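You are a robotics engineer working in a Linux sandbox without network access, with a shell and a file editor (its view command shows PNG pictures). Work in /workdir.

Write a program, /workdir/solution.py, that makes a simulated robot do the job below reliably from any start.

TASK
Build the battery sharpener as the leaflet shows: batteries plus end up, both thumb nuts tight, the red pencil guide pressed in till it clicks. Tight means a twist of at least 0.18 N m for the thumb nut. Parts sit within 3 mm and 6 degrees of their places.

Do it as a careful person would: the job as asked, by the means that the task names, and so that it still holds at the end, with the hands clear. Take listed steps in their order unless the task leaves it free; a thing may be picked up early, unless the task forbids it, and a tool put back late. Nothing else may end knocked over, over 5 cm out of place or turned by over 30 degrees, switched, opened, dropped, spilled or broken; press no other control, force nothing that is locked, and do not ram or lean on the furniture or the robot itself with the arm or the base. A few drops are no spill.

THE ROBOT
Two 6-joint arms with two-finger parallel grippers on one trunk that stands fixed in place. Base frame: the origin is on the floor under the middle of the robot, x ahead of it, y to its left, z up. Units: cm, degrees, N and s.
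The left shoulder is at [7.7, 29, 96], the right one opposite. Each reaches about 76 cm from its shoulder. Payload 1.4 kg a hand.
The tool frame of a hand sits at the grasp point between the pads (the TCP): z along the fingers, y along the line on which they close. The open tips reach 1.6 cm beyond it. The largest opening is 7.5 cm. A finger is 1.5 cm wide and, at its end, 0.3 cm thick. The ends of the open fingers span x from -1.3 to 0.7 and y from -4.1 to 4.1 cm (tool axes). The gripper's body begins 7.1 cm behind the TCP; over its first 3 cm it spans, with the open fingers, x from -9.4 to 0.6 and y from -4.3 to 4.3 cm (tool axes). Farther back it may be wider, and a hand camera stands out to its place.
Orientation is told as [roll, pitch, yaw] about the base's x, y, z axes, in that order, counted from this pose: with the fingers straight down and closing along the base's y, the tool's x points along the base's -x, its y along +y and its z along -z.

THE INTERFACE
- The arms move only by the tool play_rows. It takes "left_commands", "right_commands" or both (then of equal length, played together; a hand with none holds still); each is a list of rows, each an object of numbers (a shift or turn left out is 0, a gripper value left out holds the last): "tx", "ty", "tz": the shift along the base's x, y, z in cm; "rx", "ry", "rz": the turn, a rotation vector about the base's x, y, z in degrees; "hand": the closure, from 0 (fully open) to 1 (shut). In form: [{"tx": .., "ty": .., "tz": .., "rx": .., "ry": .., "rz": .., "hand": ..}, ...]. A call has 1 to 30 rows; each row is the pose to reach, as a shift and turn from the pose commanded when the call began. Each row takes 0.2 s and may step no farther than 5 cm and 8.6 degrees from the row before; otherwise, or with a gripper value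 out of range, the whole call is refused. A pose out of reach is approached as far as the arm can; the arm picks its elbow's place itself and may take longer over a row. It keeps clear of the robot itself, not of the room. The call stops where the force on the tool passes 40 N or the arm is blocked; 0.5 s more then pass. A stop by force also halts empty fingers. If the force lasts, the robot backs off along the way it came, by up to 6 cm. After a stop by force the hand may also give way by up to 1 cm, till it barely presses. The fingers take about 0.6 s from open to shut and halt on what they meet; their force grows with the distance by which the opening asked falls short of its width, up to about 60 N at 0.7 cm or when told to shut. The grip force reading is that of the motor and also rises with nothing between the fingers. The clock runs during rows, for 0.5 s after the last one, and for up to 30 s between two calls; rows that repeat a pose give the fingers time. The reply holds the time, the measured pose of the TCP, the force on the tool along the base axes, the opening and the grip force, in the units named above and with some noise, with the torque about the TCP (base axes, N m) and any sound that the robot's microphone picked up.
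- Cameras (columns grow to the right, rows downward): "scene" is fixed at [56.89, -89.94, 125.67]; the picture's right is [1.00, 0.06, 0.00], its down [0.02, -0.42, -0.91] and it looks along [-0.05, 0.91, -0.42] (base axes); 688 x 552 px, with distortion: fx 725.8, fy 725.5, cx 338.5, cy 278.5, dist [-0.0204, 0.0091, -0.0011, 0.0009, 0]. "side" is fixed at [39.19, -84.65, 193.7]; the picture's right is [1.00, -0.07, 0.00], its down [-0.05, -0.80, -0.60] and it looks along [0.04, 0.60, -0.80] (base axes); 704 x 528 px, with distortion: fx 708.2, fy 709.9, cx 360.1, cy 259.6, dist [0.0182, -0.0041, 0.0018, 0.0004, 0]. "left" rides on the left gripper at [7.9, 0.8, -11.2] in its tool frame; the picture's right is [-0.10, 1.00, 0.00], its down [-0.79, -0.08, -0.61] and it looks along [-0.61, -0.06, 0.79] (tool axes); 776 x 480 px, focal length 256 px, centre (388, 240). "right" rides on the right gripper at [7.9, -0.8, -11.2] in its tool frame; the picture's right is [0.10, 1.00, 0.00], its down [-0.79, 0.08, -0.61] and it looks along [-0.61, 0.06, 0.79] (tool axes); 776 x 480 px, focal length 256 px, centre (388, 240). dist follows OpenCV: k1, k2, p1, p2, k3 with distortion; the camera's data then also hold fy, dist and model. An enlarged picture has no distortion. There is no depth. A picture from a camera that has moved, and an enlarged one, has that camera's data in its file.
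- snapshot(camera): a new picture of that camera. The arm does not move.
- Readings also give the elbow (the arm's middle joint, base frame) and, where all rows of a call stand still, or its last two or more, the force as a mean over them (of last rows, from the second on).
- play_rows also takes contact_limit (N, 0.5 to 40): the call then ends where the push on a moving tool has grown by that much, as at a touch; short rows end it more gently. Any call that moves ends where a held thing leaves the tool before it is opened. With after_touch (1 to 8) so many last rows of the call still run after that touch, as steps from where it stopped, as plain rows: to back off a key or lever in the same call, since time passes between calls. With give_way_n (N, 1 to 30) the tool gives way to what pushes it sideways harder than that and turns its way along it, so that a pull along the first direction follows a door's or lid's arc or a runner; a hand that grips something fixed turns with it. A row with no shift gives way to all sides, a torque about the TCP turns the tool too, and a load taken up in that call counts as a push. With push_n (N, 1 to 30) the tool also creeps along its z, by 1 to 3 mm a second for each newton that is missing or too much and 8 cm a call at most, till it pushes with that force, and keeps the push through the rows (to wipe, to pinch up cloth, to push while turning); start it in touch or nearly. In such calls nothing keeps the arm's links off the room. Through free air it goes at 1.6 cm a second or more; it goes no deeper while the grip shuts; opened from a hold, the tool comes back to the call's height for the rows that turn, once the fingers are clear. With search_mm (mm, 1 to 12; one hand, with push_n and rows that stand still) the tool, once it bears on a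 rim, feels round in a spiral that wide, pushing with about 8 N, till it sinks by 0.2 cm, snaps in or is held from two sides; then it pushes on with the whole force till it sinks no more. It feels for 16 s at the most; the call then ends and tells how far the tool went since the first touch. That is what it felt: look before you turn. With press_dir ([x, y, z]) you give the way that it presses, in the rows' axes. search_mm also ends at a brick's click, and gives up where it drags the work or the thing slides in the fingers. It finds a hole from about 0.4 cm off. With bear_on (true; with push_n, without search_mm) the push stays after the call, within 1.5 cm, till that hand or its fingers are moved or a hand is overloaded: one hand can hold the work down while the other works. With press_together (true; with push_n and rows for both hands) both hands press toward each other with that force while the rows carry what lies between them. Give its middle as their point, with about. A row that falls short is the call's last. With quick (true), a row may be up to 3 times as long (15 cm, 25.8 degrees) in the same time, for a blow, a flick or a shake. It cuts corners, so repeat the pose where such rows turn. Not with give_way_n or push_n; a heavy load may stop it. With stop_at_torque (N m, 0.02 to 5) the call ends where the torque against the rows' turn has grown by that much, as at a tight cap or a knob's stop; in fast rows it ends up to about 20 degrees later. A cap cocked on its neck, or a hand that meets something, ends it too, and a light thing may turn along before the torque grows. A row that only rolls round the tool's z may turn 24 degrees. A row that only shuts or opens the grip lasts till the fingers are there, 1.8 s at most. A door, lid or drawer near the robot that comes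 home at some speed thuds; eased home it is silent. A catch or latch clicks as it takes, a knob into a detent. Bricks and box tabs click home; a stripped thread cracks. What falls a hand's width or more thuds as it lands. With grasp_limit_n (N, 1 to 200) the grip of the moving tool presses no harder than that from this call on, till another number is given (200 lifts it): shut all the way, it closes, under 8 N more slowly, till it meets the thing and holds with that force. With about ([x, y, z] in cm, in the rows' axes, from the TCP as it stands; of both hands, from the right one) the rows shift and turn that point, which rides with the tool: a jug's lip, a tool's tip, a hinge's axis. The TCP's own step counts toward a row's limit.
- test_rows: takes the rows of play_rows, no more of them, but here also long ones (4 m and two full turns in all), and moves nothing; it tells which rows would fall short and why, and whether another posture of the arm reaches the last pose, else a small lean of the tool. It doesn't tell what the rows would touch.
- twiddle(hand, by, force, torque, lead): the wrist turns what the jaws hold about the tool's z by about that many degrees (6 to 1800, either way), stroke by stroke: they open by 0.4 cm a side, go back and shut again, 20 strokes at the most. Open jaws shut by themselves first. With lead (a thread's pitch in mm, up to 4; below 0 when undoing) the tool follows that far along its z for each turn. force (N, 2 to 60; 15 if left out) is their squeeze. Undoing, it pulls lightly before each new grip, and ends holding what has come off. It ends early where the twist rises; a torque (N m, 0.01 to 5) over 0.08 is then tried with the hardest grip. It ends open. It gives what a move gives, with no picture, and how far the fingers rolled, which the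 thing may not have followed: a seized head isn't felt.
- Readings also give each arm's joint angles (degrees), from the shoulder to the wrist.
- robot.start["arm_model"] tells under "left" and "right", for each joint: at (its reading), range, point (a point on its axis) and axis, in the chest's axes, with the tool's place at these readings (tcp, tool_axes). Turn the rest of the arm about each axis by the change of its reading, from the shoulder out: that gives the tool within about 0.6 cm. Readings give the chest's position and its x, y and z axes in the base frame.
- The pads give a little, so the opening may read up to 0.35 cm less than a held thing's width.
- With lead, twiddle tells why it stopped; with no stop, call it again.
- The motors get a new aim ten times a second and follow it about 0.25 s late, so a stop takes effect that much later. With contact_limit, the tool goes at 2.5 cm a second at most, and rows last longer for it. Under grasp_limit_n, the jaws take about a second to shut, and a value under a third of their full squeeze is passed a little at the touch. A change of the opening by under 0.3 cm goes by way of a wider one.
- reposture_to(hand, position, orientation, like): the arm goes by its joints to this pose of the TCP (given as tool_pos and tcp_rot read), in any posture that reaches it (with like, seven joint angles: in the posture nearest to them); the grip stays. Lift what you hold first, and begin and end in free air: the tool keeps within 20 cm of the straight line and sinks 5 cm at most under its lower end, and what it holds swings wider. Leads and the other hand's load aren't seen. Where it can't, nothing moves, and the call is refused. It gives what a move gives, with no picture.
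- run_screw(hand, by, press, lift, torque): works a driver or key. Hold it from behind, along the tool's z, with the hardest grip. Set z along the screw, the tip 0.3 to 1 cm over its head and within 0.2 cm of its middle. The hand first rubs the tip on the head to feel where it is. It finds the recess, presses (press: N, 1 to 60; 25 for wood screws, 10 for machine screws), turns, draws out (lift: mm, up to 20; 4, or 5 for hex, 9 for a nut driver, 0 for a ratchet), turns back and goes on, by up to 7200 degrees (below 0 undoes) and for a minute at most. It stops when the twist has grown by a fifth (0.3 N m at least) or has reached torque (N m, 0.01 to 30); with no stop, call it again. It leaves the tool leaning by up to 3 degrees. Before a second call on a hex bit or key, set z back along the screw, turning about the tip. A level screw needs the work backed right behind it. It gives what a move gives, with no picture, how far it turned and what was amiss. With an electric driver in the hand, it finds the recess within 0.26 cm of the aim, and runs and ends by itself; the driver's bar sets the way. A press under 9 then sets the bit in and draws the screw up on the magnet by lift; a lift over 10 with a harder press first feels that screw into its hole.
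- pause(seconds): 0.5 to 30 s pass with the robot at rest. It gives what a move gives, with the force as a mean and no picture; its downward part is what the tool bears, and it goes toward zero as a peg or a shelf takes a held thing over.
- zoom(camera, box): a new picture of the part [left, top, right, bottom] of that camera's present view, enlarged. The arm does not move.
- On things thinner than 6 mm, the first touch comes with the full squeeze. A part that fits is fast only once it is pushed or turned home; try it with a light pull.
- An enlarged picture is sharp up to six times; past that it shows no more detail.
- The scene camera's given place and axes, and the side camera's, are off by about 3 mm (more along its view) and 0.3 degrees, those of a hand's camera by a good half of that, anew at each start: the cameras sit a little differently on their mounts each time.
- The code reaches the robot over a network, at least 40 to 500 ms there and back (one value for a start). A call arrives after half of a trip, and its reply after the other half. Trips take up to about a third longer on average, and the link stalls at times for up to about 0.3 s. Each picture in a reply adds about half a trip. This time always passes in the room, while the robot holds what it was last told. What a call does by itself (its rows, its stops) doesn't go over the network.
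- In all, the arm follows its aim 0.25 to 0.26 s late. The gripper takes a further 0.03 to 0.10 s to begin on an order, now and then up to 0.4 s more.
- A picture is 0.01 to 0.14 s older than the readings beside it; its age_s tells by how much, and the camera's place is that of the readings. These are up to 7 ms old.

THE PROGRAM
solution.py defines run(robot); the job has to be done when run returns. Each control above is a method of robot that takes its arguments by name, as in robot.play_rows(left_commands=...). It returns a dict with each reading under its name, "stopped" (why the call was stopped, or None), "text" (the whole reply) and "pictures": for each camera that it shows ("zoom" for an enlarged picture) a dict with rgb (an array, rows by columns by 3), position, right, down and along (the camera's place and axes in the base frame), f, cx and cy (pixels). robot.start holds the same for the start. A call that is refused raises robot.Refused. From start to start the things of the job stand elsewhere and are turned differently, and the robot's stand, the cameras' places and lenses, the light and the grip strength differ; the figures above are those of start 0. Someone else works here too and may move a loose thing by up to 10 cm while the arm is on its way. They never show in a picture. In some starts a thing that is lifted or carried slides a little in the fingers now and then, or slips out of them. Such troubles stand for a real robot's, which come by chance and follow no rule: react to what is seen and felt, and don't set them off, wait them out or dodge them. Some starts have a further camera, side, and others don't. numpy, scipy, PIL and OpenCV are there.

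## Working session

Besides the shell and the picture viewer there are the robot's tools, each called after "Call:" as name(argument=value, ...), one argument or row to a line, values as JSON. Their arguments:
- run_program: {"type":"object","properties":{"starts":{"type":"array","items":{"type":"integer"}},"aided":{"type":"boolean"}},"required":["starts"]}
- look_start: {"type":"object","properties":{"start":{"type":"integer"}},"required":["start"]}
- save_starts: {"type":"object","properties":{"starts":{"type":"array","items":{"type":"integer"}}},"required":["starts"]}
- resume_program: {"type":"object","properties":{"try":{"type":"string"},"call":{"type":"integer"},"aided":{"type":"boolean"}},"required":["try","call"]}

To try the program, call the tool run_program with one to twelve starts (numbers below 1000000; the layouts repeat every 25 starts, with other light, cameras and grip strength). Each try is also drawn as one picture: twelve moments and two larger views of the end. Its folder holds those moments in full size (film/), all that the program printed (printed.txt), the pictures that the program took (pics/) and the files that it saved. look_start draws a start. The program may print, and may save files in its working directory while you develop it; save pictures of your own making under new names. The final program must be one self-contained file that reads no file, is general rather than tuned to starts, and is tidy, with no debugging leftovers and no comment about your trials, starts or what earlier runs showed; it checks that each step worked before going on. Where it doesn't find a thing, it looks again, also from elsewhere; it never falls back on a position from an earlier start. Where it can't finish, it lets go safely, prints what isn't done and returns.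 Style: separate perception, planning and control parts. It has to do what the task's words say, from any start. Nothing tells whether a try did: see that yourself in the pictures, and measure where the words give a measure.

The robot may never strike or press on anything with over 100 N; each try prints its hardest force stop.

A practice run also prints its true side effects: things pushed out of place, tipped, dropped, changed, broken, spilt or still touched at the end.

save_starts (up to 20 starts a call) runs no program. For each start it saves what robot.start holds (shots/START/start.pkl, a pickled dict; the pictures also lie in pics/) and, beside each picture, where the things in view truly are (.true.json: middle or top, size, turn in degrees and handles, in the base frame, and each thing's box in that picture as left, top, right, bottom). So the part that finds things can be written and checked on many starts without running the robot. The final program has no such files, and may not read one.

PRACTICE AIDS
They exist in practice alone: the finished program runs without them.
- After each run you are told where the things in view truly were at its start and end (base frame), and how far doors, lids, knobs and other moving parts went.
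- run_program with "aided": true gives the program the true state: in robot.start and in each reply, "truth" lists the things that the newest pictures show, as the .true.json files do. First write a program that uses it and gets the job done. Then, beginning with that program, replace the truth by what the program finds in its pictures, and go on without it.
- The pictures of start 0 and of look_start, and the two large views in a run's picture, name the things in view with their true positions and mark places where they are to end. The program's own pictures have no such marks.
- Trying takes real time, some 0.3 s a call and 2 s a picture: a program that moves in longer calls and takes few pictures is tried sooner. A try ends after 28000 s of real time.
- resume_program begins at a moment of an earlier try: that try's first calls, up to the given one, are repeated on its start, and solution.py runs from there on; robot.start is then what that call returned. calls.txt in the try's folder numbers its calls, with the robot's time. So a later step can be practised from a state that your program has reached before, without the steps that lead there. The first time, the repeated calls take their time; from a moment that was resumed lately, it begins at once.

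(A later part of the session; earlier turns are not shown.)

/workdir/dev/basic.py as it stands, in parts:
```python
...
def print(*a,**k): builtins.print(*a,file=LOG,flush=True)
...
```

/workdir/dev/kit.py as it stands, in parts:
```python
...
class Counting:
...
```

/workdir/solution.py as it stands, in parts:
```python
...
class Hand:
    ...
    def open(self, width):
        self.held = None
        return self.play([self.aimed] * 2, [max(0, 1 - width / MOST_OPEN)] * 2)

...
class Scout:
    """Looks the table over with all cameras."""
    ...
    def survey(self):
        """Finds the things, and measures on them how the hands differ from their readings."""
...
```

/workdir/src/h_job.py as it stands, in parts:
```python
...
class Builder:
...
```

View /tmp/m.png

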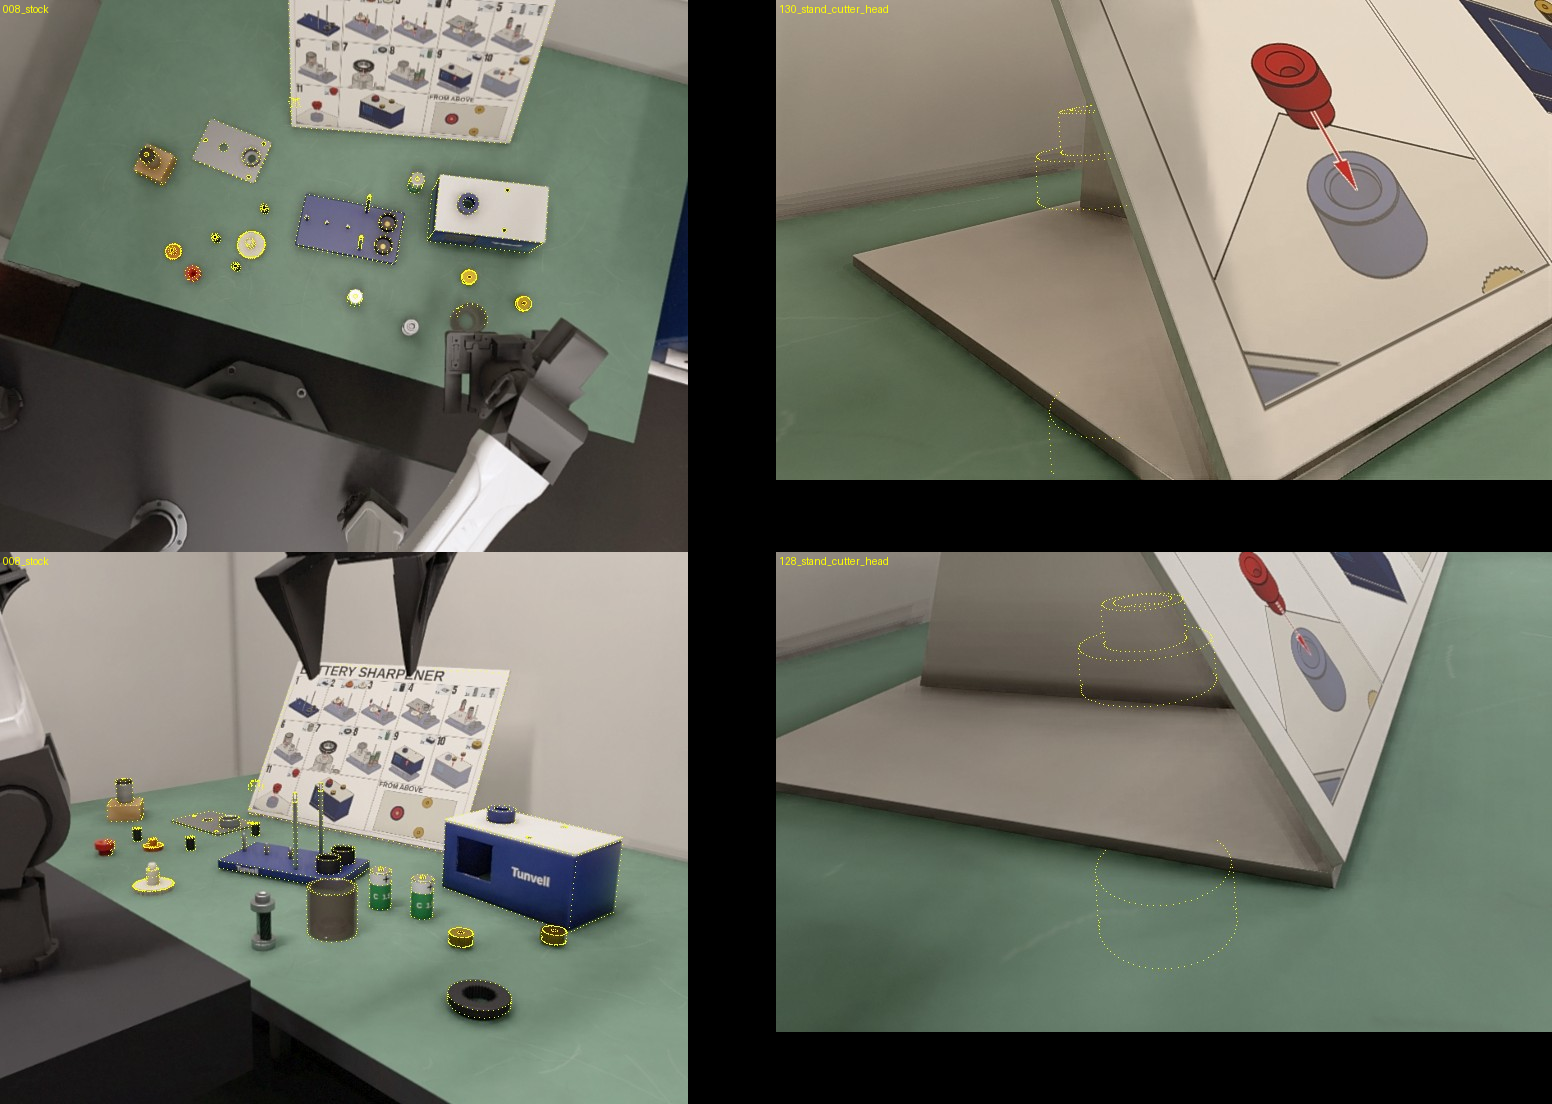

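```bash
cd /workdir; cat src/c_vision.py; df -h /workdir /tmp | cat; free -g | head -2
```

```text
from b_models import *
# ======================================================================================
# Perception, part 1: laying the edges of a model on those of a picture
# ======================================================================================


def camera_pose(picture):
    return Pose(picture["position"], proper(np.transpose([picture["right"], picture["down"], picture["along"]])))


class View:
    """A picture with its pinhole camera; screens are convex things that may hide the scene."""

    def __init__(self, rgb, focal, centre, pose, screens=()):
        self.rgb, self.focal, self.centre, self.pose, self.screens = rgb, focal, np.array(centre), pose, screens
        self.size = np.array(rgb.shape[1::-1])

    @classmethod
    def of(cls, picture, pose=None, screens=()):
        rgb, focal, centre = np.ascontiguousarray(picture["rgb"]), picture["f"], (picture["cx"], picture["cy"])
        if picture.get("dist") is not None:
            lens = np.array([[focal, 0, centre[0]], [0, picture["fy"], centre[1]], [0, 0, 1]])
            plain = np.array([[focal, 0, centre[0]], [0, focal, centre[1]], [0, 0, 1]])
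            rgb = cv2.undistort(rgb, lens, np.array(picture["dist"], float), None, plain)
        return cls(rgb, focal, centre, pose or camera_pose(picture), screens)

    def place(self, pose):
        """Puts the camera right; the screens go with it."""
        move = pose @ self.pose.inverse()
        self.pose, self.screens = pose, [screen.at(move) for screen in self.screens]

    def project(self, points):
        """Pixel coordinates and depths."""
        local = (np.asarray(points) - self.pose.p) @ self.pose.R
        return self.focal * local[..., :2] / np.maximum(local[..., 2:], 1e-3) + self.centre - 0.5, local[..., 2]

    def rays(self, pixels):
        return np.c_[(pixels + 0.5 - self.centre) / self.focal, np.ones(len(pixels))] @ self.pose.R.T

    def shows(self, pixels, depths, border=3):
        return (depths > 2) & (pixels > border).all(-1) & (pixels < self.size - 1 - border).all(-1)

    def scale_at(self, point):
        """Pixels to a cm."""
        return self.focal / max(2.0, (point - self.pose.p) @ self.pose.R[:, 2])

    @functools.lru_cache(4)
    def slopes(self, blur):
        """Colour gradients along x and along y, relative to the local brightness."""
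        soft = cv2.GaussianBlur(self.rgb.astype(np.float32), (0, 0), blur)
        grey = cv2.transform(soft, np.full((1, 3), 1 / 3))
        level = (cv2.GaussianBlur(grey, (0, 0), 3 * blur) + 20) / float(1.25 * np.hypot(blur, 0.8))
        tone = cv2.transform(soft, 1.5 * np.eye(3) - 0.5 / 3)
        step = np.array([[-1, 0, 1]], np.float32)
        return [cv2.filter2D(tone, -1, kernel) / level[..., None] for kernel in (step, step.T)]


def pick_pixels(image, pixels):
    """Bilinear samples of an image at a 2-d array of pixel coordinates."""
    pixels = np.ascontiguousarray(pixels, np.float32)
    return cv2.remap(image, pixels, None, cv2.INTER_LINEAR, borderMode=cv2.BORDER_REPLICATE)


def line_points(a, b, step):
    a, b = np.array(a, float), np.array(b, float)
    count = int(np.clip(np.linalg.norm(b - a) / step, 2, 40))
    return a + np.outer((np.arange(count) + 0.7) / (count + 0.4), b - a), np.tile(unit(b - a), (count, 1))


def ring_points(radius, angles, z):
    return np.c_[radius * np.cos(angles), radius * np.sin(angles), np.full(len(angles), z)]


def edge_points(edge, eye, step):
    """Points and tangents along a model edge, as seen from eye."""
    if isinstance(edge, Line):
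        return line_points(edge.a, edge.b, step)
    if isinstance(edge, Rim):
        count = int(np.clip(2 * np.pi * edge.radius / step, 10, 72))
        angles = (np.arange(count) + 0.5) * 2 * np.pi / count
        return ring_points(edge.radius, angles, edge.z) + (edge.x, edge.y, 0), ring_points(1, angles + np.pi / 2, 0)
    if isinstance(edge, Flanks):
        toward = eye[:2] - (edge.x, edge.y)
        aside = np.arccos(min(1.0, edge.radius / np.linalg.norm(toward)))
        left, right = ring_points(edge.radius, np.arctan2(toward[1], toward[0]) + np.array([aside, -aside]), 0)
        low, high = np.array([edge.x, edge.y, edge.z0]), np.array([edge.x, edge.y, edge.z1])
        pair = line_points(left + low, left + high, step), line_points(right + high, right + low, step)
        return tuple(np.vstack(part) for part in zip(*pair))
    pitch = 2 * np.pi / edge.count
    angles = np.arange(edge.count) * pitch
    corners = [ring_points(radius, angles + share * pitch / 2, edge.z) for radius, share in (
        (edge.root, -edge.root_share), (edge.tip, -edge.tip_share), (edge.tip, edge.tip_share), (edge.root, edge.root_share))]
    starts, ends = np.vstack(corners[:3]), np.vstack(corners[1:])
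    return (starts + ends) / 2, (ends - starts) / np.linalg.norm(ends - starts, axis=1, keepdims=True)


def slab_span(origin, rays, low, high):
    rays = np.where(np.abs(rays) < 1e-9, 1e-9, rays)
    a, b = (low - origin) / rays, (high - origin) / rays
    return np.minimum(a, b), np.maximum(a, b)


def disc_span(origin, rays, radius):
    a, b = (rays * rays).sum(1) + 1e-12, rays @ origin
    square = b * b - a * (origin @ origin - radius * radius)
    root = np.sqrt(np.maximum(square, 0))
    return np.where(square > 0, (-b - root) / a, np.inf), np.where(square > 0, (-b + root) / a, -np.inf)


def first_hit(solid, origin, rays, shrink=0.0):
    """Multiple of each ray at which it enters the solid; infinite where it misses."""
    near, far = slab_span(origin[2], rays[:, 2], solid.z0 + shrink, solid.z1 - shrink)
    flat = origin[:2] - (solid.x, solid.y)
    if isinstance(solid, Box):
        spans = [slab_span(flat[k], rays[:, k], shrink - half, half - shrink) for k, half in enumerate(solid[:2])]
    else:
        spans = [disc_span(flat, rays[:, :2], solid.radius - shrink)]
    for a, b in spans:
        near, far = np.maximum(near, a), np.minimum(far, b)
    if isinstance(solid, Tube) and solid.bore:
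        a, b = disc_span(flat, rays[:, :2], solid.bore + shrink)
        near = np.where((near >= a) & (near <= b), b, near)
    return np.where((near < far) & (near > 0), near, np.inf)


def hidden_from(eye, points, bodies, screens=(), shrink=0.06):
    """Which points are hidden by the bodies or the screens."""
    rays = points - eye
    lengths = (rays * rays).sum(1)
    hidden = np.zeros(len(points), bool)
    for body in bodies:
        middle, radius = ball_round(body.kind)
        toward = body.pose(middle) - eye
        nearest = np.clip(rays @ toward / lengths, 0, 1)
        close = np.flatnonzero(nearest * (nearest * lengths - 2 * rays @ toward) + toward @ toward < radius ** 2)
        if len(close):
            origin, local = (eye - body.pose.p) @ body.pose.R, rays[close] @ body.pose.R
            for solid in body.shape.solids:
                hidden[close] |= first_hit(solid, origin, local, shrink) < 1
    for planes in (screen.faces for screen in screens):
        along, room = rays @ planes[:, :3].T, -(planes[:, :3] @ eye + planes[:, 3])
        steps = room / np.where(np.abs(along) < 1e-9, 1e-9, along)
        near, far = np.where(along < 0, steps, 0).max(1), np.where(along >= 0, steps, 1).min(1)
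        hidden |= near < np.minimum(far, 1)
    return hidden


Outline = namedtuple("Outline", "points pixels normals pulls labels scales")


def outline(view, bodies, others, pivot, spacing=5.0):
    """Visible edge points of the bodies; pulls are the pixels that a twist moves each across its edge."""
    points, tangents, labels = [], [], []
    for body in bodies:
        eye, step = body.pose.inverse()(view.pose.p), spacing / view.scale_at(body.pose.p)
        for edge in body.shape.edges:
            local, along = edge_points(edge, eye, step)
            labels.append(np.full(len(local), len(labels)))
            points.append(body.pose(local))
            tangents.append(along @ body.pose.R.T)
    points, tangents, labels = np.vstack(points), np.vstack(tangents), np.concatenate(labels)
    pixels, depths = view.project(points)
    keep = np.flatnonzero(view.shows(pixels, depths))
    keep = keep[~hidden_from(view.pose.p, points[keep], [*bodies, *others], view.screens)]
    points, pixels, depths = points[keep], pixels[keep], depths[keep]
    along = view.project(points + 0.01 * tangents[keep])[0] - pixels
    normals = np.c_[-along[:, 1], along[:, 0]] / (np.linalg.norm(along, axis=1, keepdims=True) + 1e-12)
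    pull = np.c_[normals * view.focal, -(normals * (pixels - view.centre)).sum(1)] / depths[:, None] @ view.pose.R.T
    return Outline(points, pixels, normals, np.c_[pull, np.cross(points - pivot, pull)], labels[keep], view.focal / depths)


def edge_strength(view, pixels, normals, blur):
    """Colour step across and along the edges at a 2-d array of pixels, one row for each normal."""
    x, y = (pick_pixels(slopes, pixels) for slopes in view.slopes(blur))
    nx, ny = normals.astype(np.float32).T[:, :, None, None]
    return np.linalg.norm(x * nx + y * ny, axis=2), np.linalg.norm(x * ny - y * nx, axis=2)


def edge_peaks(view, line, reach):
    """Offsets and weights of the picture's edges along each normal of an outline."""
    steps = np.arange(-reach - 1, reach + 2)
    across, along = edge_strength(view, line.pixels[:, None] + line.normals[:, None] * steps[:, None], line.normals,
                                  1.0 if reach < 11 else 2.0)
    before, peak, after = across[:, :-2], across[:, 1:-1], across[:, 2:]
    offsets = steps[1:-1] + np.clip(0.5 * (before - after) / np.minimum(before - 2 * peak + after, -1e-6), -0.5, 0.5)
    real = (peak > before) & (peak >= after) & (along[:, 1:-1] < 0.6 * peak)
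    return offsets, np.where(real, peak ** 2 / (peak ** 2 + 0.12 ** 2), 0)


def information_of(spread, axes):
    """The 6 x 6 information of six expected errors along and about these axes."""
    axes = np.kron(np.eye(2), axes)
    return axes @ np.diag(np.array(spread, float) ** -2) @ axes.T


Fit = namedtuple("Fit", "move information quality count")


def fit_edges(views, bodies, others, spread, reaches=(8, 4, 3), start=None):
    """The rigid move of the bodies that lays their edges on the pictures'.

    spread holds the six expected errors along and about the room's axes, or their 6 x 6
    information. Each model edge may be a little off by itself.
    """
    pivot = bodies[0].pose.p
    prior = information_of(spread, np.eye(3)) if np.ndim(spread) == 1 else spread
    twist = np.zeros(6) if start is None else np.array(start, float)
    for reach in reaches:
        moved = [body.at(body.pose.moved(twist, pivot)) for body in bodies]
        seen = [(view, outline(view, moved, others, pivot + twist[:3])) for view in views]
        seen = [(view, line) for view, line in seen if len(line.points) > 3]
        if not seen:
            return Fit(Pose(), np.zeros((6, 6)), 0.0, 0)
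        offsets, strengths = map(np.vstack, zip(*[edge_peaks(view, line, reach + 1) for view, line in seen]))
        pulls = np.vstack([line.pulls for _, line in seen])
        labels = np.concatenate([line.labels + 1000 * i for i, (_, line) in enumerate(seen)])
        members = (labels[:, None] == np.unique(labels)).astype(float)
        slack = np.hypot(0.25, 0.004 * np.concatenate([line.scales for _, line in seen]))
        design = np.c_[pulls, members * slack[:, None]]
        step = np.zeros(design.shape[1])
        for width in np.geomspace(0.6 * reach, max(0.8, 0.2 * reach), 6):
            votes = (strengths * np.exp(-0.5 * ((offsets - (design @ step)[:, None]) / width) ** 2)) ** 2
            total = votes.sum(1)
            targets, found = (votes * offsets).sum(1) / (total + 1e-12), total / (total + 0.1)
            weighted = design.T * found / width ** 2
            normal = weighted @ design + np.diag(np.r_[np.zeros(6), np.ones(len(step) - 6)])
            normal[:6, :6] += prior
            step = np.linalg.solve(normal, weighted @ targets - np.r_[prior @ twist, np.zeros(len(step) - 6)])
        twist = twist + step[:6]
    information = np.linalg.inv(np.linalg.inv(normal)[:6, :6]) - prior
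    return Fit(Pose().moved(twist, pivot), information, float(found.mean()), len(found))


def best_shift(view, bodies, others, radius):
    """The twist across the line of sight, within radius cm, that best lays the bodies on edges."""
    pivot = bodies[0].pose.p
    line = outline(view, bodies, others, pivot, spacing=8.0)
    if len(line.points) < 4:
        return np.zeros(6)
    scale = view.scale_at(pivot)
    stride = max(1.0, radius * scale / 20)
    steps = np.arange(-20, 21) * stride
    shifts = np.array([s for s in itertools.product(steps, steps) if np.hypot(*s) <= radius * scale + 1])
    across, along = edge_strength(view, line.pixels[:, None] + shifts * (line.scales / scale)[:, None, None],
                                  line.normals, 1.0 if stride < 1.8 else 2.0)
    strength = np.maximum(across - along, 0)
    scores = (strength / (strength + 0.2)).mean(0) * (1 - 0.15 * (shifts ** 2).sum(1) / (radius * scale + 1) ** 2)
    return np.r_[view.pose.R[:, :2] @ shifts[scores.argmax()] / scale, 0, 0, 0]


Sighting = namedtuple("Sighting", "pose quality count information")


def sight(views, bodies, others, spread, radius=0.0):
    """Where the first of these bodies, which move as one, is seen; it is sought within radius cm."""
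    first = bodies[0]
    teeth = [edge.count for edge in first.shape.edges if isinstance(edge, Teeth)]
    starts = [(np.zeros(6), (6, 4, 3))]
    if radius:
        starts.append((best_shift(views[0], bodies, others, radius), (14, 8, 4, 3)))
    fit = max((fit_edges(views, bodies, others, spread, reaches, start) for start, reaches in starts), key=lambda f: f.quality)
    pose = fit.move @ first.pose
    if teeth:
        phases = [pose @ upright((0, 0, 0), share * 360 / teeth[0]) for share in (0, 0.25, -0.25, 0.5)]
        fit, pose = max(((fit_edges(views, [first.at(phase)], others, spread, (5, 3)), phase) for phase in phases),
                        key=lambda pair: pair[0].quality)
        pose = fit.move @ pose
    return Sighting(pose, fit.quality, fit.count, fit.information)


def fit_mount(view, opening):
    """The camera's pose on the gripper, from a view of the open fingers that is posed in the tool's frame."""
    fingers = [Body("fingertip", Pose((0, sign * opening / 2, 0), np.diag([1, sign, 1]))) for sign in (1, -1)]
    prior = information_of((0.2, 0.2, 0.4, 0.003, 0.003, 0.003), view.pose.R)
    starts = [np.r_[view.pose.R @ shift, 0, 0, 0] for shift in itertools.product((-0.2, 0.2), (-0.15, 0.15), (-0.3, 0.3))]
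    fit = max((fit_edges([view], fingers, [], prior, (14, 8, 4, 3), start) for start in starts), key=lambda f: f.quality)
    return fit.move.inverse() @ view.pose, fit.quality
Filesystem      Size  Used Avail Use% Mounted on
/dev/vda        252G  2.5G   79G   4% /
/dev/vda        252G  2.5G   79G   4% /
               total        used        free      shared  buff/cache   available
Mem:               3           0           2           0           0           3
```

```bash
cd /workdir; cp solution.py /tmp/sol_028.py; cat > dev/collect.py <<'E'
"""Survey only; keeps its views."""
from kit import *
import kit,traceback,h_job
from h_job import *
def run(robot):
    LOG[0]=open('log.txt','a');T={}
    def note(r):
        for t in r.get('truth') or []: T[t['name'],tuple(np.round(t['centre']))]=t
    class C(Counting):
        def __getattr__(s,k):
            f=Counting.__getattr__(s,k)
            def g(**kw):
                r=f(**kw);note(r);return r
            return g
    note(robot.start);b=Builder(C(robot));stocks=[];every=[]
    old=Scout.take_stock
    def take(self,shots):
        every[:]=[shots];stocks.append((self.world.table,[(s.view.pose,s.view.screens) for s in shots]));old(self,shots)
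    Scout.take_stock=take
    try: b.scout.survey()
    except Exception: print(traceback.format_exc()[-500:])
    pickle.dump(dict(views=[(s.view.rgb,s.view.focal,s.view.centre,s.view.pose,s.view.screens) for s in every[0]],hand=[s.hand and s.hand.side for s in every[0]],stocks=stocks,world=b.world,truth=list(T.values())),open('survey.pkl','wb'))
E
printf "import sys;sys.path.insert(0,'/workdir/dev')\nfrom collect import *\n" > solution.py; grep -n "truth" dev/drop.py | head -5
```

```text
9:def truth(b,thing,tag):
10:    T=[t for cam in b.scout.cameras for t in b.robot.snapshot(camera=cam).get('truth',[]) if t['name']==thing.kind]
27:    truth(b,thing,'found')
32:            log('SETBACK!',s);b.withdraw();b.scout.look_again(s.suspect);truth(b,thing,'again')
33:    b.withdraw();truth(b,thing,'end')
```

Call:
run_program(
  starts=[20,21,45,46,27,30,33,36],
  aided=true,
)

```text
start 20: the program ran to its end; ended at 185 s after 55 calls; force stops 0; side effects: none; picture: runs/029_start20/film.png
truly, at the start (base frame, cm): sharpener base middle [52.3, -14.8, 80.0], turned -85.0 degrees; drive gear middle [44.4, 2.0, 75.7], turned -91.0 degrees; idler gear middle [39.1, 15.6, 74.8], turned -89.0 degrees; spacer middle [51.5, 1.7, 75.0], turned -55.0 degrees; spacer middle [39.6, 3.4, 75.0], turned -89.0 degrees; spacer middle [43.7, 8.6, 75.0], turned -117.0 degrees; gear deck middle [61.0, 11.1, 74.9], turned -96.0 degrees; motor middle [54.0, 23.9, 77.8], turned -98.0 degrees; cutter head middle [37.4, -30.1, 77.0], turned -99.0 degrees; shavings cup middle [41.7, -39.8, 76.7], turned -68.0 degrees; ring gear middle [39.1, -50.4, 74.7], turned -86.0 degrees; battery middle [39.9, -19.2, 76.5], turned -62.0 degrees; battery middle [63.9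, -24.3, 76.5], turned -53.0 degrees; sharpener hood middle [60.7, -37.9, 79.4], turned -81.0 degrees; thumb nut middle [49.7, -38.3, 74.7], turned -83.0 degrees; thumb nut middle [47.6, -48.9, 74.7], turned -93.0 degrees
truly, at the end (base frame, cm): sharpener base middle [52.3, -14.8, 80.0], turned -85.0 degrees; drive gear middle [44.4, 2.0, 75.7], turned -91.0 degrees; idler gear middle [39.1, 15.6, 74.8], turned -89.0 degrees; spacer middle [51.5, 1.7, 75.0], turned -55.0 degrees; spacer middle [39.6, 3.4, 75.0], turned -89.0 degrees; spacer middle [43.7, 8.6, 75.0], turned -117.0 degrees; gear deck middle [61.0, 11.1, 74.9], turned -96.0 degrees; motor middle [54.0, 23.9, 77.8], turned -98.0 degrees; cutter head middle [37.4, -30.1, 77.0], turned -99.0 degrees; shavings cup middle [41.7, -39.8, 76.7], turned -68.0 degrees; ring gear middle [39.1, -50.4, 74.7], turned -86.0 degrees; battery middle [39.9, -19.2, 76.5], turned -62.0 degrees; battery middle [63.9, -24.3, 76.5], turned -53.0 degrees; sharpener hood middle [60.7, -37.9, 79.4], turned -81.0 degrees; thumb nut middle [49.7, -38.3, 74.7], turned -83.0 degrees; thumb nut middle [47.6, -48.9, 74.7], turned -93.0 degrees

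start 21: the program ran to its end; ended at 185 s after 55 calls; force stops 0; side effects: none; picture: runs/029_start21/film.png
truly, at the start (base frame, cm): sharpener base middle [53.8, -2.5, 80.0], turned -70.0 degrees; drive gear middle [35.5, 3.9, 75.7], turned -54.0 degrees; idler gear middle [44.2, 19.3, 74.8], turned -90.0 degrees; spacer middle [60.4, 15.0, 75.0], turned -60.0 degrees; spacer middle [48.3, 15.5, 75.0], turned -79.0 degrees; spacer middle [44.8, 25.3, 75.0], turned -120.0 degrees; gear deck middle [59.4, 25.5, 74.9], turned -85.0 degrees; motor middle [50.3, 39.6, 77.8], turned -125.0 degrees; cutter head middle [35.3, -19.6, 77.0], turned -104.0 degrees; shavings cup middle [43.3, -21.7, 76.7], turned -71.0 degrees; ring gear middle [41.6, -43.0, 74.7], turned -111.0 degrees; battery middle [52.6, -20.3, 76.5], turned -106.0 degrees; battery middle [54.1, -25.6, 76.5], turned -97.0 degrees; sharpener hood middle [68.1, -30.6, 79.4], turned -93.0 degrees; thumb nut middle [51.1, -33.7, 74.7], turned -118.0 degrees; thumb nut middle [58.8, -40.1, 74.7], turned -66.0 degrees
truly, at the end (base frame, cm): sharpener base middle [53.8, -2.5, 80.0], turned -70.0 degrees; drive gear middle [35.5, 3.9, 75.7], turned -54.0 degrees; idler gear middle [44.2, 19.3, 74.8], turned -90.0 degrees; spacer middle [60.4, 15.0, 75.0], turned -60.0 degrees; spacer middle [48.3, 15.5, 75.0], turned -79.0 degrees; spacer middle [44.8, 25.3, 75.0], turned -120.0 degrees; gear deck middle [59.4, 25.5, 74.9], turned -85.0 degrees; motor middle [50.3, 39.6, 77.8], turned -125.0 degrees; cutter head middle [35.3, -19.6, 77.0], turned -104.0 degrees; shavings cup middle [43.3, -21.7, 76.7], turned -71.0 degrees; ring gear middle [41.6, -43.0, 74.7], turned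 -111.0 degrees; battery middle [52.6, -20.3, 76.5], turned -106.0 degrees; battery middle [54.1, -25.6, 76.5], turned -97.0 degrees; sharpener hood middle [68.1, -30.6, 79.4], turned -93.0 degrees; thumb nut middle [51.1, -33.7, 74.7], turned -118.0 degrees; thumb nut middle [58.8, -40.1, 74.7], turned -66.0 degrees

start 45: the program ran to its end; ended at 178 s after 57 calls; force stops 0; side effects: none; picture: runs/029_start45/film.png
truly, at the start (base frame, cm): sharpener base middle [52.3, -14.8, 80.0], turned -85.0 degrees; drive gear middle [44.4, 2.0, 75.7], turned -91.0 degrees; idler gear middle [39.1, 15.6, 74.8], turned -89.0 degrees; spacer middle [51.5, 1.7, 75.0], turned -55.0 degrees; spacer middle [39.6, 3.4, 75.0], turned -89.0 degrees; spacer middle [43.7, 8.6, 75.0], turned -117.0 degrees; gear deck middle [61.0, 11.1, 74.9], turned -96.0 degrees; motor middle [54.0, 23.9, 77.8], turned -98.0 degrees; cutter head middle [37.4, -30.1, 77.0], turned -99.0 degrees; shavings cup middle [41.7, -39.8, 76.7], turned -68.0 degrees; ring gear middle [39.1, -50.4, 74.7], turned -86.0 degrees; battery middle [39.9, -19.2, 76.5], turned -62.0 degrees; battery middle [63.9, -24.3, 76.5], turned -53.0 degrees; sharpener hood middle [60.7, -37.9, 79.4], turned -81.0 degrees; thumb nut middle [49.7, -38.3, 74.7], turned -83.0 degrees; thumb nut middle [47.6, -48.9, 74.7], turned -93.0 degrees
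truly, at the end (base frame, cm): sharpener base middle [52.3, -14.8, 80.0], turned -85.0 degrees; drive gear middle [44.4, 2.0, 75.7], turned -91.0 degrees; idler gear middle [39.1, 15.6, 74.8], turned -89.0 degrees; spacer middle [51.5, 1.7, 75.0], turned -55.0 degrees; spacer middle [39.6, 3.4, 75.0], turned -89.0 degrees; spacer middle [43.7, 8.6, 75.0], turned -117.0 degrees; gear deck middle [61.0, 11.1, 74.9], turned -96.0 degrees; motor middle [54.0, 23.9, 77.8], turned -98.0 degrees; cutter head middle [37.4, -30.1, 77.0], turned -99.0 degrees; shavings cup middle [41.7, -39.8, 76.7], turned -68.0 degrees; ring gear middle [39.1, -50.4, 74.7], turned -86.0 degrees; battery middle [39.9, -19.2, 76.5], turned -62.0 degrees; battery middle [63.9, -24.3, 76.5], turned -53.0 degrees; sharpener hood middle [60.7, -37.9, 79.4], turned -81.0 degrees; thumb nut middle [49.7, -38.3, 74.7], turned -83.0 degrees; thumb nut middle [47.6, -48.9, 74.7], turned -93.0 degrees

start 46: the program ran to its end; ended at 182 s after 55 calls; force stops 0; side effects: none; picture: runs/029_start46/film.png
truly, at the start (base frame, cm): sharpener base middle [53.8, -2.5, 80.0], turned -70.0 degrees; drive gear middle [35.5, 3.9, 75.7], turned -54.0 degrees; idler gear middle [44.2, 19.3, 74.8], turned -90.0 degrees; spacer middle [60.4, 15.0, 75.0], turned -60.0 degrees; spacer middle [48.3, 15.5, 75.0], turned -79.0 degrees; spacer middle [44.8, 25.3, 75.0], turned -120.0 degrees; gear deck middle [59.4, 25.5, 74.9], turned -85.0 degrees; motor middle [50.3, 39.6, 77.8], turned -125.0 degrees; cutter head middle [35.3, -19.6, 77.0], turned -104.0 degrees; shavings cup middle [43.3, -21.7, 76.7], turned -71.0 degrees; ring gear middle [41.6, -43.0, 74.7], turned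 -111.0 degrees; battery middle [52.6, -20.3, 76.5], turned -106.0 degrees; battery middle [54.1, -25.6, 76.5], turned -97.0 degrees; sharpener hood middle [68.1, -30.6, 79.4], turned -93.0 degrees; thumb nut middle [51.1, -33.7, 74.7], turned -118.0 degrees; thumb nut middle [58.8, -40.1, 74.7], turned -66.0 degrees
truly, at the end (base frame, cm): sharpener base middle [53.8, -2.5, 80.0], turned -70.0 degrees; drive gear middle [35.5, 3.9, 75.7], turned -54.0 degrees; idler gear middle [44.2, 19.3, 74.8], turned -90.0 degrees; spacer middle [60.4, 15.0, 75.0], turned -60.0 degrees; spacer middle [48.3, 15.5, 75.0], turned -79.0 degrees; spacer middle [44.8, 25.3, 75.0], turned -120.0 degrees; gear deck middle [59.4, 25.5, 74.9], turned -85.0 degrees; motor middle [50.3, 39.6, 77.8], turned -125.0 degrees; cutter head middle [35.3, -19.6, 77.0], turned -104.0 degrees; shavings cup middle [43.3, -21.7, 76.7], turned -71.0 degrees; ring gear middle [41.6, -43.0, 74.7], turned -111.0 degrees; battery middle [52.6, -20.3, 76.5], turned -106.0 degrees; battery middle [54.1, -25.6, 76.5], turned -97.0 degrees; sharpener hood middle [68.1, -30.6, 79.4], turned -93.0 degrees; thumb nut middle [51.1, -33.7, 74.7], turned -118.0 degrees; thumb nut middle [58.8, -40.1, 74.7], turned -66.0 degrees

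start 27: the program ran to its end; ended at 183 s after 56 calls; force stops 0; side effects: none; picture: runs/029_start27/film.png
truly, at the start (base frame, cm): sharpener base middle [53.8, 12.4, 80.0], turned -79.0 degrees; drive gear middle [37.9, 23.6, 75.7], turned -88.0 degrees; idler gear middle [39.8, 47.2, 74.8], turned -98.0 degrees; spacer middle [63.1, 29.6, 75.0], turned -77.0 degrees; spacer middle [40.8, 29.5, 75.0], turned -92.0 degrees; spacer middle [47.0, 37.0, 75.0], turned -109.0 degrees; gear deck middle [60.5, 41.6, 74.9], turned -87.0 degrees; motor middle [54.7, 53.5, 77.8], turned -82.0 degrees; cutter head middle [38.4, 11.8, 77.0], turned -69.0 degrees; shavings cup middle [51.1, -3.1, 76.7], turned -94.0 degrees; ring gear middle [37.3, -5.7, 74.7], turned -110.0 degrees; battery middle [43.4, 10.2, 76.5], turned -94.0 degrees; battery middle [50.2, -10.3, 76.5], turned -85.0 degrees; sharpener hood middle [62.3, -9.3, 79.4], turned -85.0 degrees; thumb nut middle [48.2, -15.4, 74.7], turned -105.0 degrees; thumb nut middle [53.0, -20.7, 74.7], turned -76.0 degrees
truly, at the end (base frame, cm): sharpener base middle [53.8, 12.4, 80.0], turned -79.0 degrees; drive gear middle [37.9, 23.6, 75.7], turned -88.0 degrees; idler gear middle [39.8, 47.2, 74.8], turned -98.0 degrees; spacer middle [63.1, 29.6, 75.0], turned -77.0 degrees; spacer middle [40.8, 29.5, 75.0], turned -92.0 degrees; spacer middle [47.0, 37.0, 75.0], turned -109.0 degrees; gear deck middle [60.5, 41.6, 74.9], turned -87.0 degrees; motor middle [54.7, 53.5, 77.8], turned -82.0 degrees; cutter head middle [38.4, 11.8, 77.0], turned -69.0 degrees; shavings cup middle [51.1, -3.1, 76.7], turned -94.0 degrees; ring gear middle [37.3, -5.7, 74.7], turned -110.0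 degrees; battery middle [43.4, 10.2, 76.5], turned -94.0 degrees; battery middle [50.2, -10.3, 76.5], turned -85.0 degrees; sharpener hood middle [62.3, -9.3, 79.4], turned -85.0 degrees; thumb nut middle [48.2, -15.4, 74.7], turned -105.0 degrees; thumb nut middle [53.0, -20.7, 74.7], turned -76.0 degrees

start 30: the program ran to its end; ended at 195 s after 56 calls; force stops 0; side effects: none; picture: runs/029_start30/film.png
truly, at the start (base frame, cm): sharpener base middle [61.3, 0.6, 80.0], turned -94.0 degrees; drive gear middle [45.5, 12.3, 75.7], turned -116.0 degrees; idler gear middle [49.4, 26.6, 74.8], turned -125.0 degrees; spacer middle [50.0, 18.2, 75.0], turned -119.0 degrees; spacer middle [65.8, 12.9, 75.0], turned -55.0 degrees; spacer middle [60.0, 26.6, 75.0], turned -95.0 degrees; gear deck middle [68.3, 23.4, 74.9], turned -78.0 degrees; motor middle [61.0, 39.7, 77.8], turned -58.0 degrees; cutter head middle [47.8, -14.9, 77.0], turned -125.0 degrees; shavings cup middle [46.2, -21.3, 76.7], turned -93.0 degrees; ring gear middle [40.0, -36.2, 74.7], turned -86.0 degrees; battery middle [52.7, -15.5, 76.5], turned -79.0 degrees; battery middle [53.8, -22.2, 76.5], turned -108.0 degrees; sharpener hood middle [68.3, -23.2, 79.4], turned -67.0 degrees; thumb nut middle [53.2, -27.1, 74.7], turned -104.0 degrees; thumb nut middle [52.9, -37.9, 74.7], turned -104.0 degrees
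truly, at the end (base frame, cm): sharpener base middle [61.3, 0.6, 80.0], turned -94.0 degrees; drive gear middle [45.5, 12.3, 75.7], turned -116.0 degrees; idler gear middle [49.4, 26.6, 74.8], turned -125.0 degrees; spacer middle [50.0, 18.2, 75.0], turned -119.0 degrees; spacer middle [65.8, 12.9, 75.0], turned -55.0 degrees; spacer middle [60.0, 26.6, 75.0], turned -95.0 degrees; gear deck middle [68.3, 23.4, 74.9], turned -78.0 degrees; motor middle [61.0, 39.7, 77.8], turned -58.0 degrees; cutter head middle [47.8, -14.9, 77.0], turned -125.0 degrees; shavings cup middle [46.2, -21.3, 76.7], turned -93.0 degrees; ring gear middle [40.0, -36.2, 74.7], turned -86.0 degrees; battery middle [52.7, -15.5, 76.5], turned -79.0 degrees; battery middle [53.8, -22.2, 76.5], turned -108.0 degrees; sharpener hood middle [68.3, -23.2, 79.4], turned -67.0 degrees; thumb nut middle [53.2, -27.1, 74.7], turned -104.0 degrees; thumb nut middle [52.9, -37.9, 74.7], turned -104.0 degrees

start 33: the program ran to its end; ended at 166 s after 54 calls; force stops 0; side effects: none; picture: runs/029_start33/film.png
truly, at the start (base frame, cm): sharpener base middle [62.2, -4.5, 80.0], turned -88.0 degrees; drive gear middle [41.9, 4.8, 75.7], turned -112.0 degrees; idler gear middle [50.2, 20.0, 74.8], turned -72.0 degrees; spacer middle [49.9, 9.9, 75.0], turned -110.0 degrees; spacer middle [56.6, 10.2, 75.0], turned -119.0 degrees; spacer middle [46.0, 23.5, 75.0], turned -73.0 degrees; gear deck middle [66.5, 19.0, 74.9], turned -111.0 degrees; motor middle [51.7, 31.7, 77.8], turned -87.0 degrees; cutter head middle [49.9, -21.0, 77.0], turned -84.0 degrees; shavings cup middle [40.7, -28.9, 76.7], turned -66.0 degrees; ring gear middle [53.9, -42.7, 74.7],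 turned -61.0 degrees; battery middle [57.7, -19.0, 76.5], turned -124.0 degrees; battery middle [43.6, -20.7, 76.5], turned -105.0 degrees; sharpener hood middle [77.6, -30.1, 79.4], turned -69.0 degrees; thumb nut middle [53.2, -28.3, 74.7], turned -107.0 degrees; thumb nut middle [52.8, -34.0, 74.7], turned -71.0 degrees
truly, at the end (base frame, cm): sharpener base middle [62.2, -4.5, 80.0], turned -88.0 degrees; drive gear middle [41.9, 4.8, 75.7], turned -112.0 degrees; idler gear middle [50.2, 20.0, 74.8], turned -72.0 degrees; spacer middle [49.9, 9.9, 75.0], turned -110.0 degrees; spacer middle [56.6, 10.2, 75.0], turned -119.0 degrees; spacer middle [46.0, 23.5, 75.0], turned -73.0 degrees; gear deck middle [66.5, 19.0, 74.9], turned -111.0 degrees; motor middle [51.7, 31.7, 77.8], turned -87.0 degrees; cutter head middle [49.9, -21.0, 77.0], turned -84.0 degrees; shavings cup middle [40.7, -28.9, 76.7], turned -66.0 degrees; ring gear middle [53.9, -42.7, 74.7], turned -61.0 degrees; battery middle [57.7, -19.0, 76.5], turned -124.0 degrees; battery middle [43.6, -20.7, 76.5], turned -105.0 degrees; sharpener hood middle [77.6, -30.1, 79.4], turned -69.0 degrees; thumb nut middle [53.2, -28.3, 74.7], turned -107.0 degrees; thumb nut middle [52.8, -34.0, 74.7], turned -71.0 degrees

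start 36: the program ran to its end; ended at 177 s after 55 calls; force stops 0; side effects: none; picture: runs/029_start36/film.png
truly, at the start (base frame, cm): sharpener base middle [56.1, 5.1, 80.0], turned -92.0 degrees; drive gear middle [45.6, 17.8, 75.7], turned -73.0 degrees; idler gear middle [50.8, 31.1, 74.8], turned -103.0 degrees; spacer middle [51.7, 20.8, 75.0], turned -97.0 degrees; spacer middle [48.8, 25.0, 75.0], turned -87.0 degrees; spacer middle [44.9, 28.5, 75.0], turned -61.0 degrees; gear deck middle [68.0, 26.1, 74.9], turned -119.0 degrees; motor middle [44.3, 42.5, 77.8], turned -73.0 degrees; cutter head middle [48.7, -11.1, 77.0], turned -76.0 degrees; shavings cup middle [54.4, -27.6, 76.7], turned -77.0 degrees; ring gear middle [42.1, -31.2, 74.7], turned -90.0 degrees; battery middle [67.0, -7.5, 76.5], turned -93.0 degrees; battery middle [59.4, -20.7, 76.5], turned -51.0 degrees; sharpener hood middle [69.7, -28.0, 79.4], turned -100.0 degrees; thumb nut middle [48.2, -17.6, 74.7], turned -100.0 degrees; thumb nut middle [53.5, -36.1, 74.7], turned -74.0 degrees
truly, at the end (base frame, cm): sharpener base middle [56.1, 5.1, 80.0], turned -92.0 degrees; drive gear middle [45.6, 17.8, 75.7], turned -73.0 degrees; idler gear middle [50.8, 31.1, 74.8], turned -103.0 degrees; spacer middle [51.7, 20.8, 75.0], turned -97.0 degrees; spacer middle [48.8, 25.0, 75.0], turned -87.0 degrees; spacer middle [44.9, 28.5, 75.0], turned -61.0 degrees; gear deck middle [68.0, 26.1, 74.9], turned -119.0 degrees; motor middle [44.3, 42.5, 77.8], turned -73.0 degrees; cutter head middle [48.7, -11.1, 77.0], turned -76.0 degrees; shavings cup middle [54.4, -27.6, 76.7], turned -77.0 degrees; ring gear middle [42.1, -31.2, 74.7], turned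 -90.0 degrees; battery middle [67.0, -7.5, 76.5], turned -93.0 degrees; battery middle [59.4, -20.7, 76.5], turned -51.0 degrees; sharpener hood middle [69.7, -28.0, 79.4], turned -100.0 degrees; thumb nut middle [48.2, -17.6, 74.7], turned -100.0 degrees; thumb nut middle [53.5, -36.1, 74.7], turned -74.0 degrees
```

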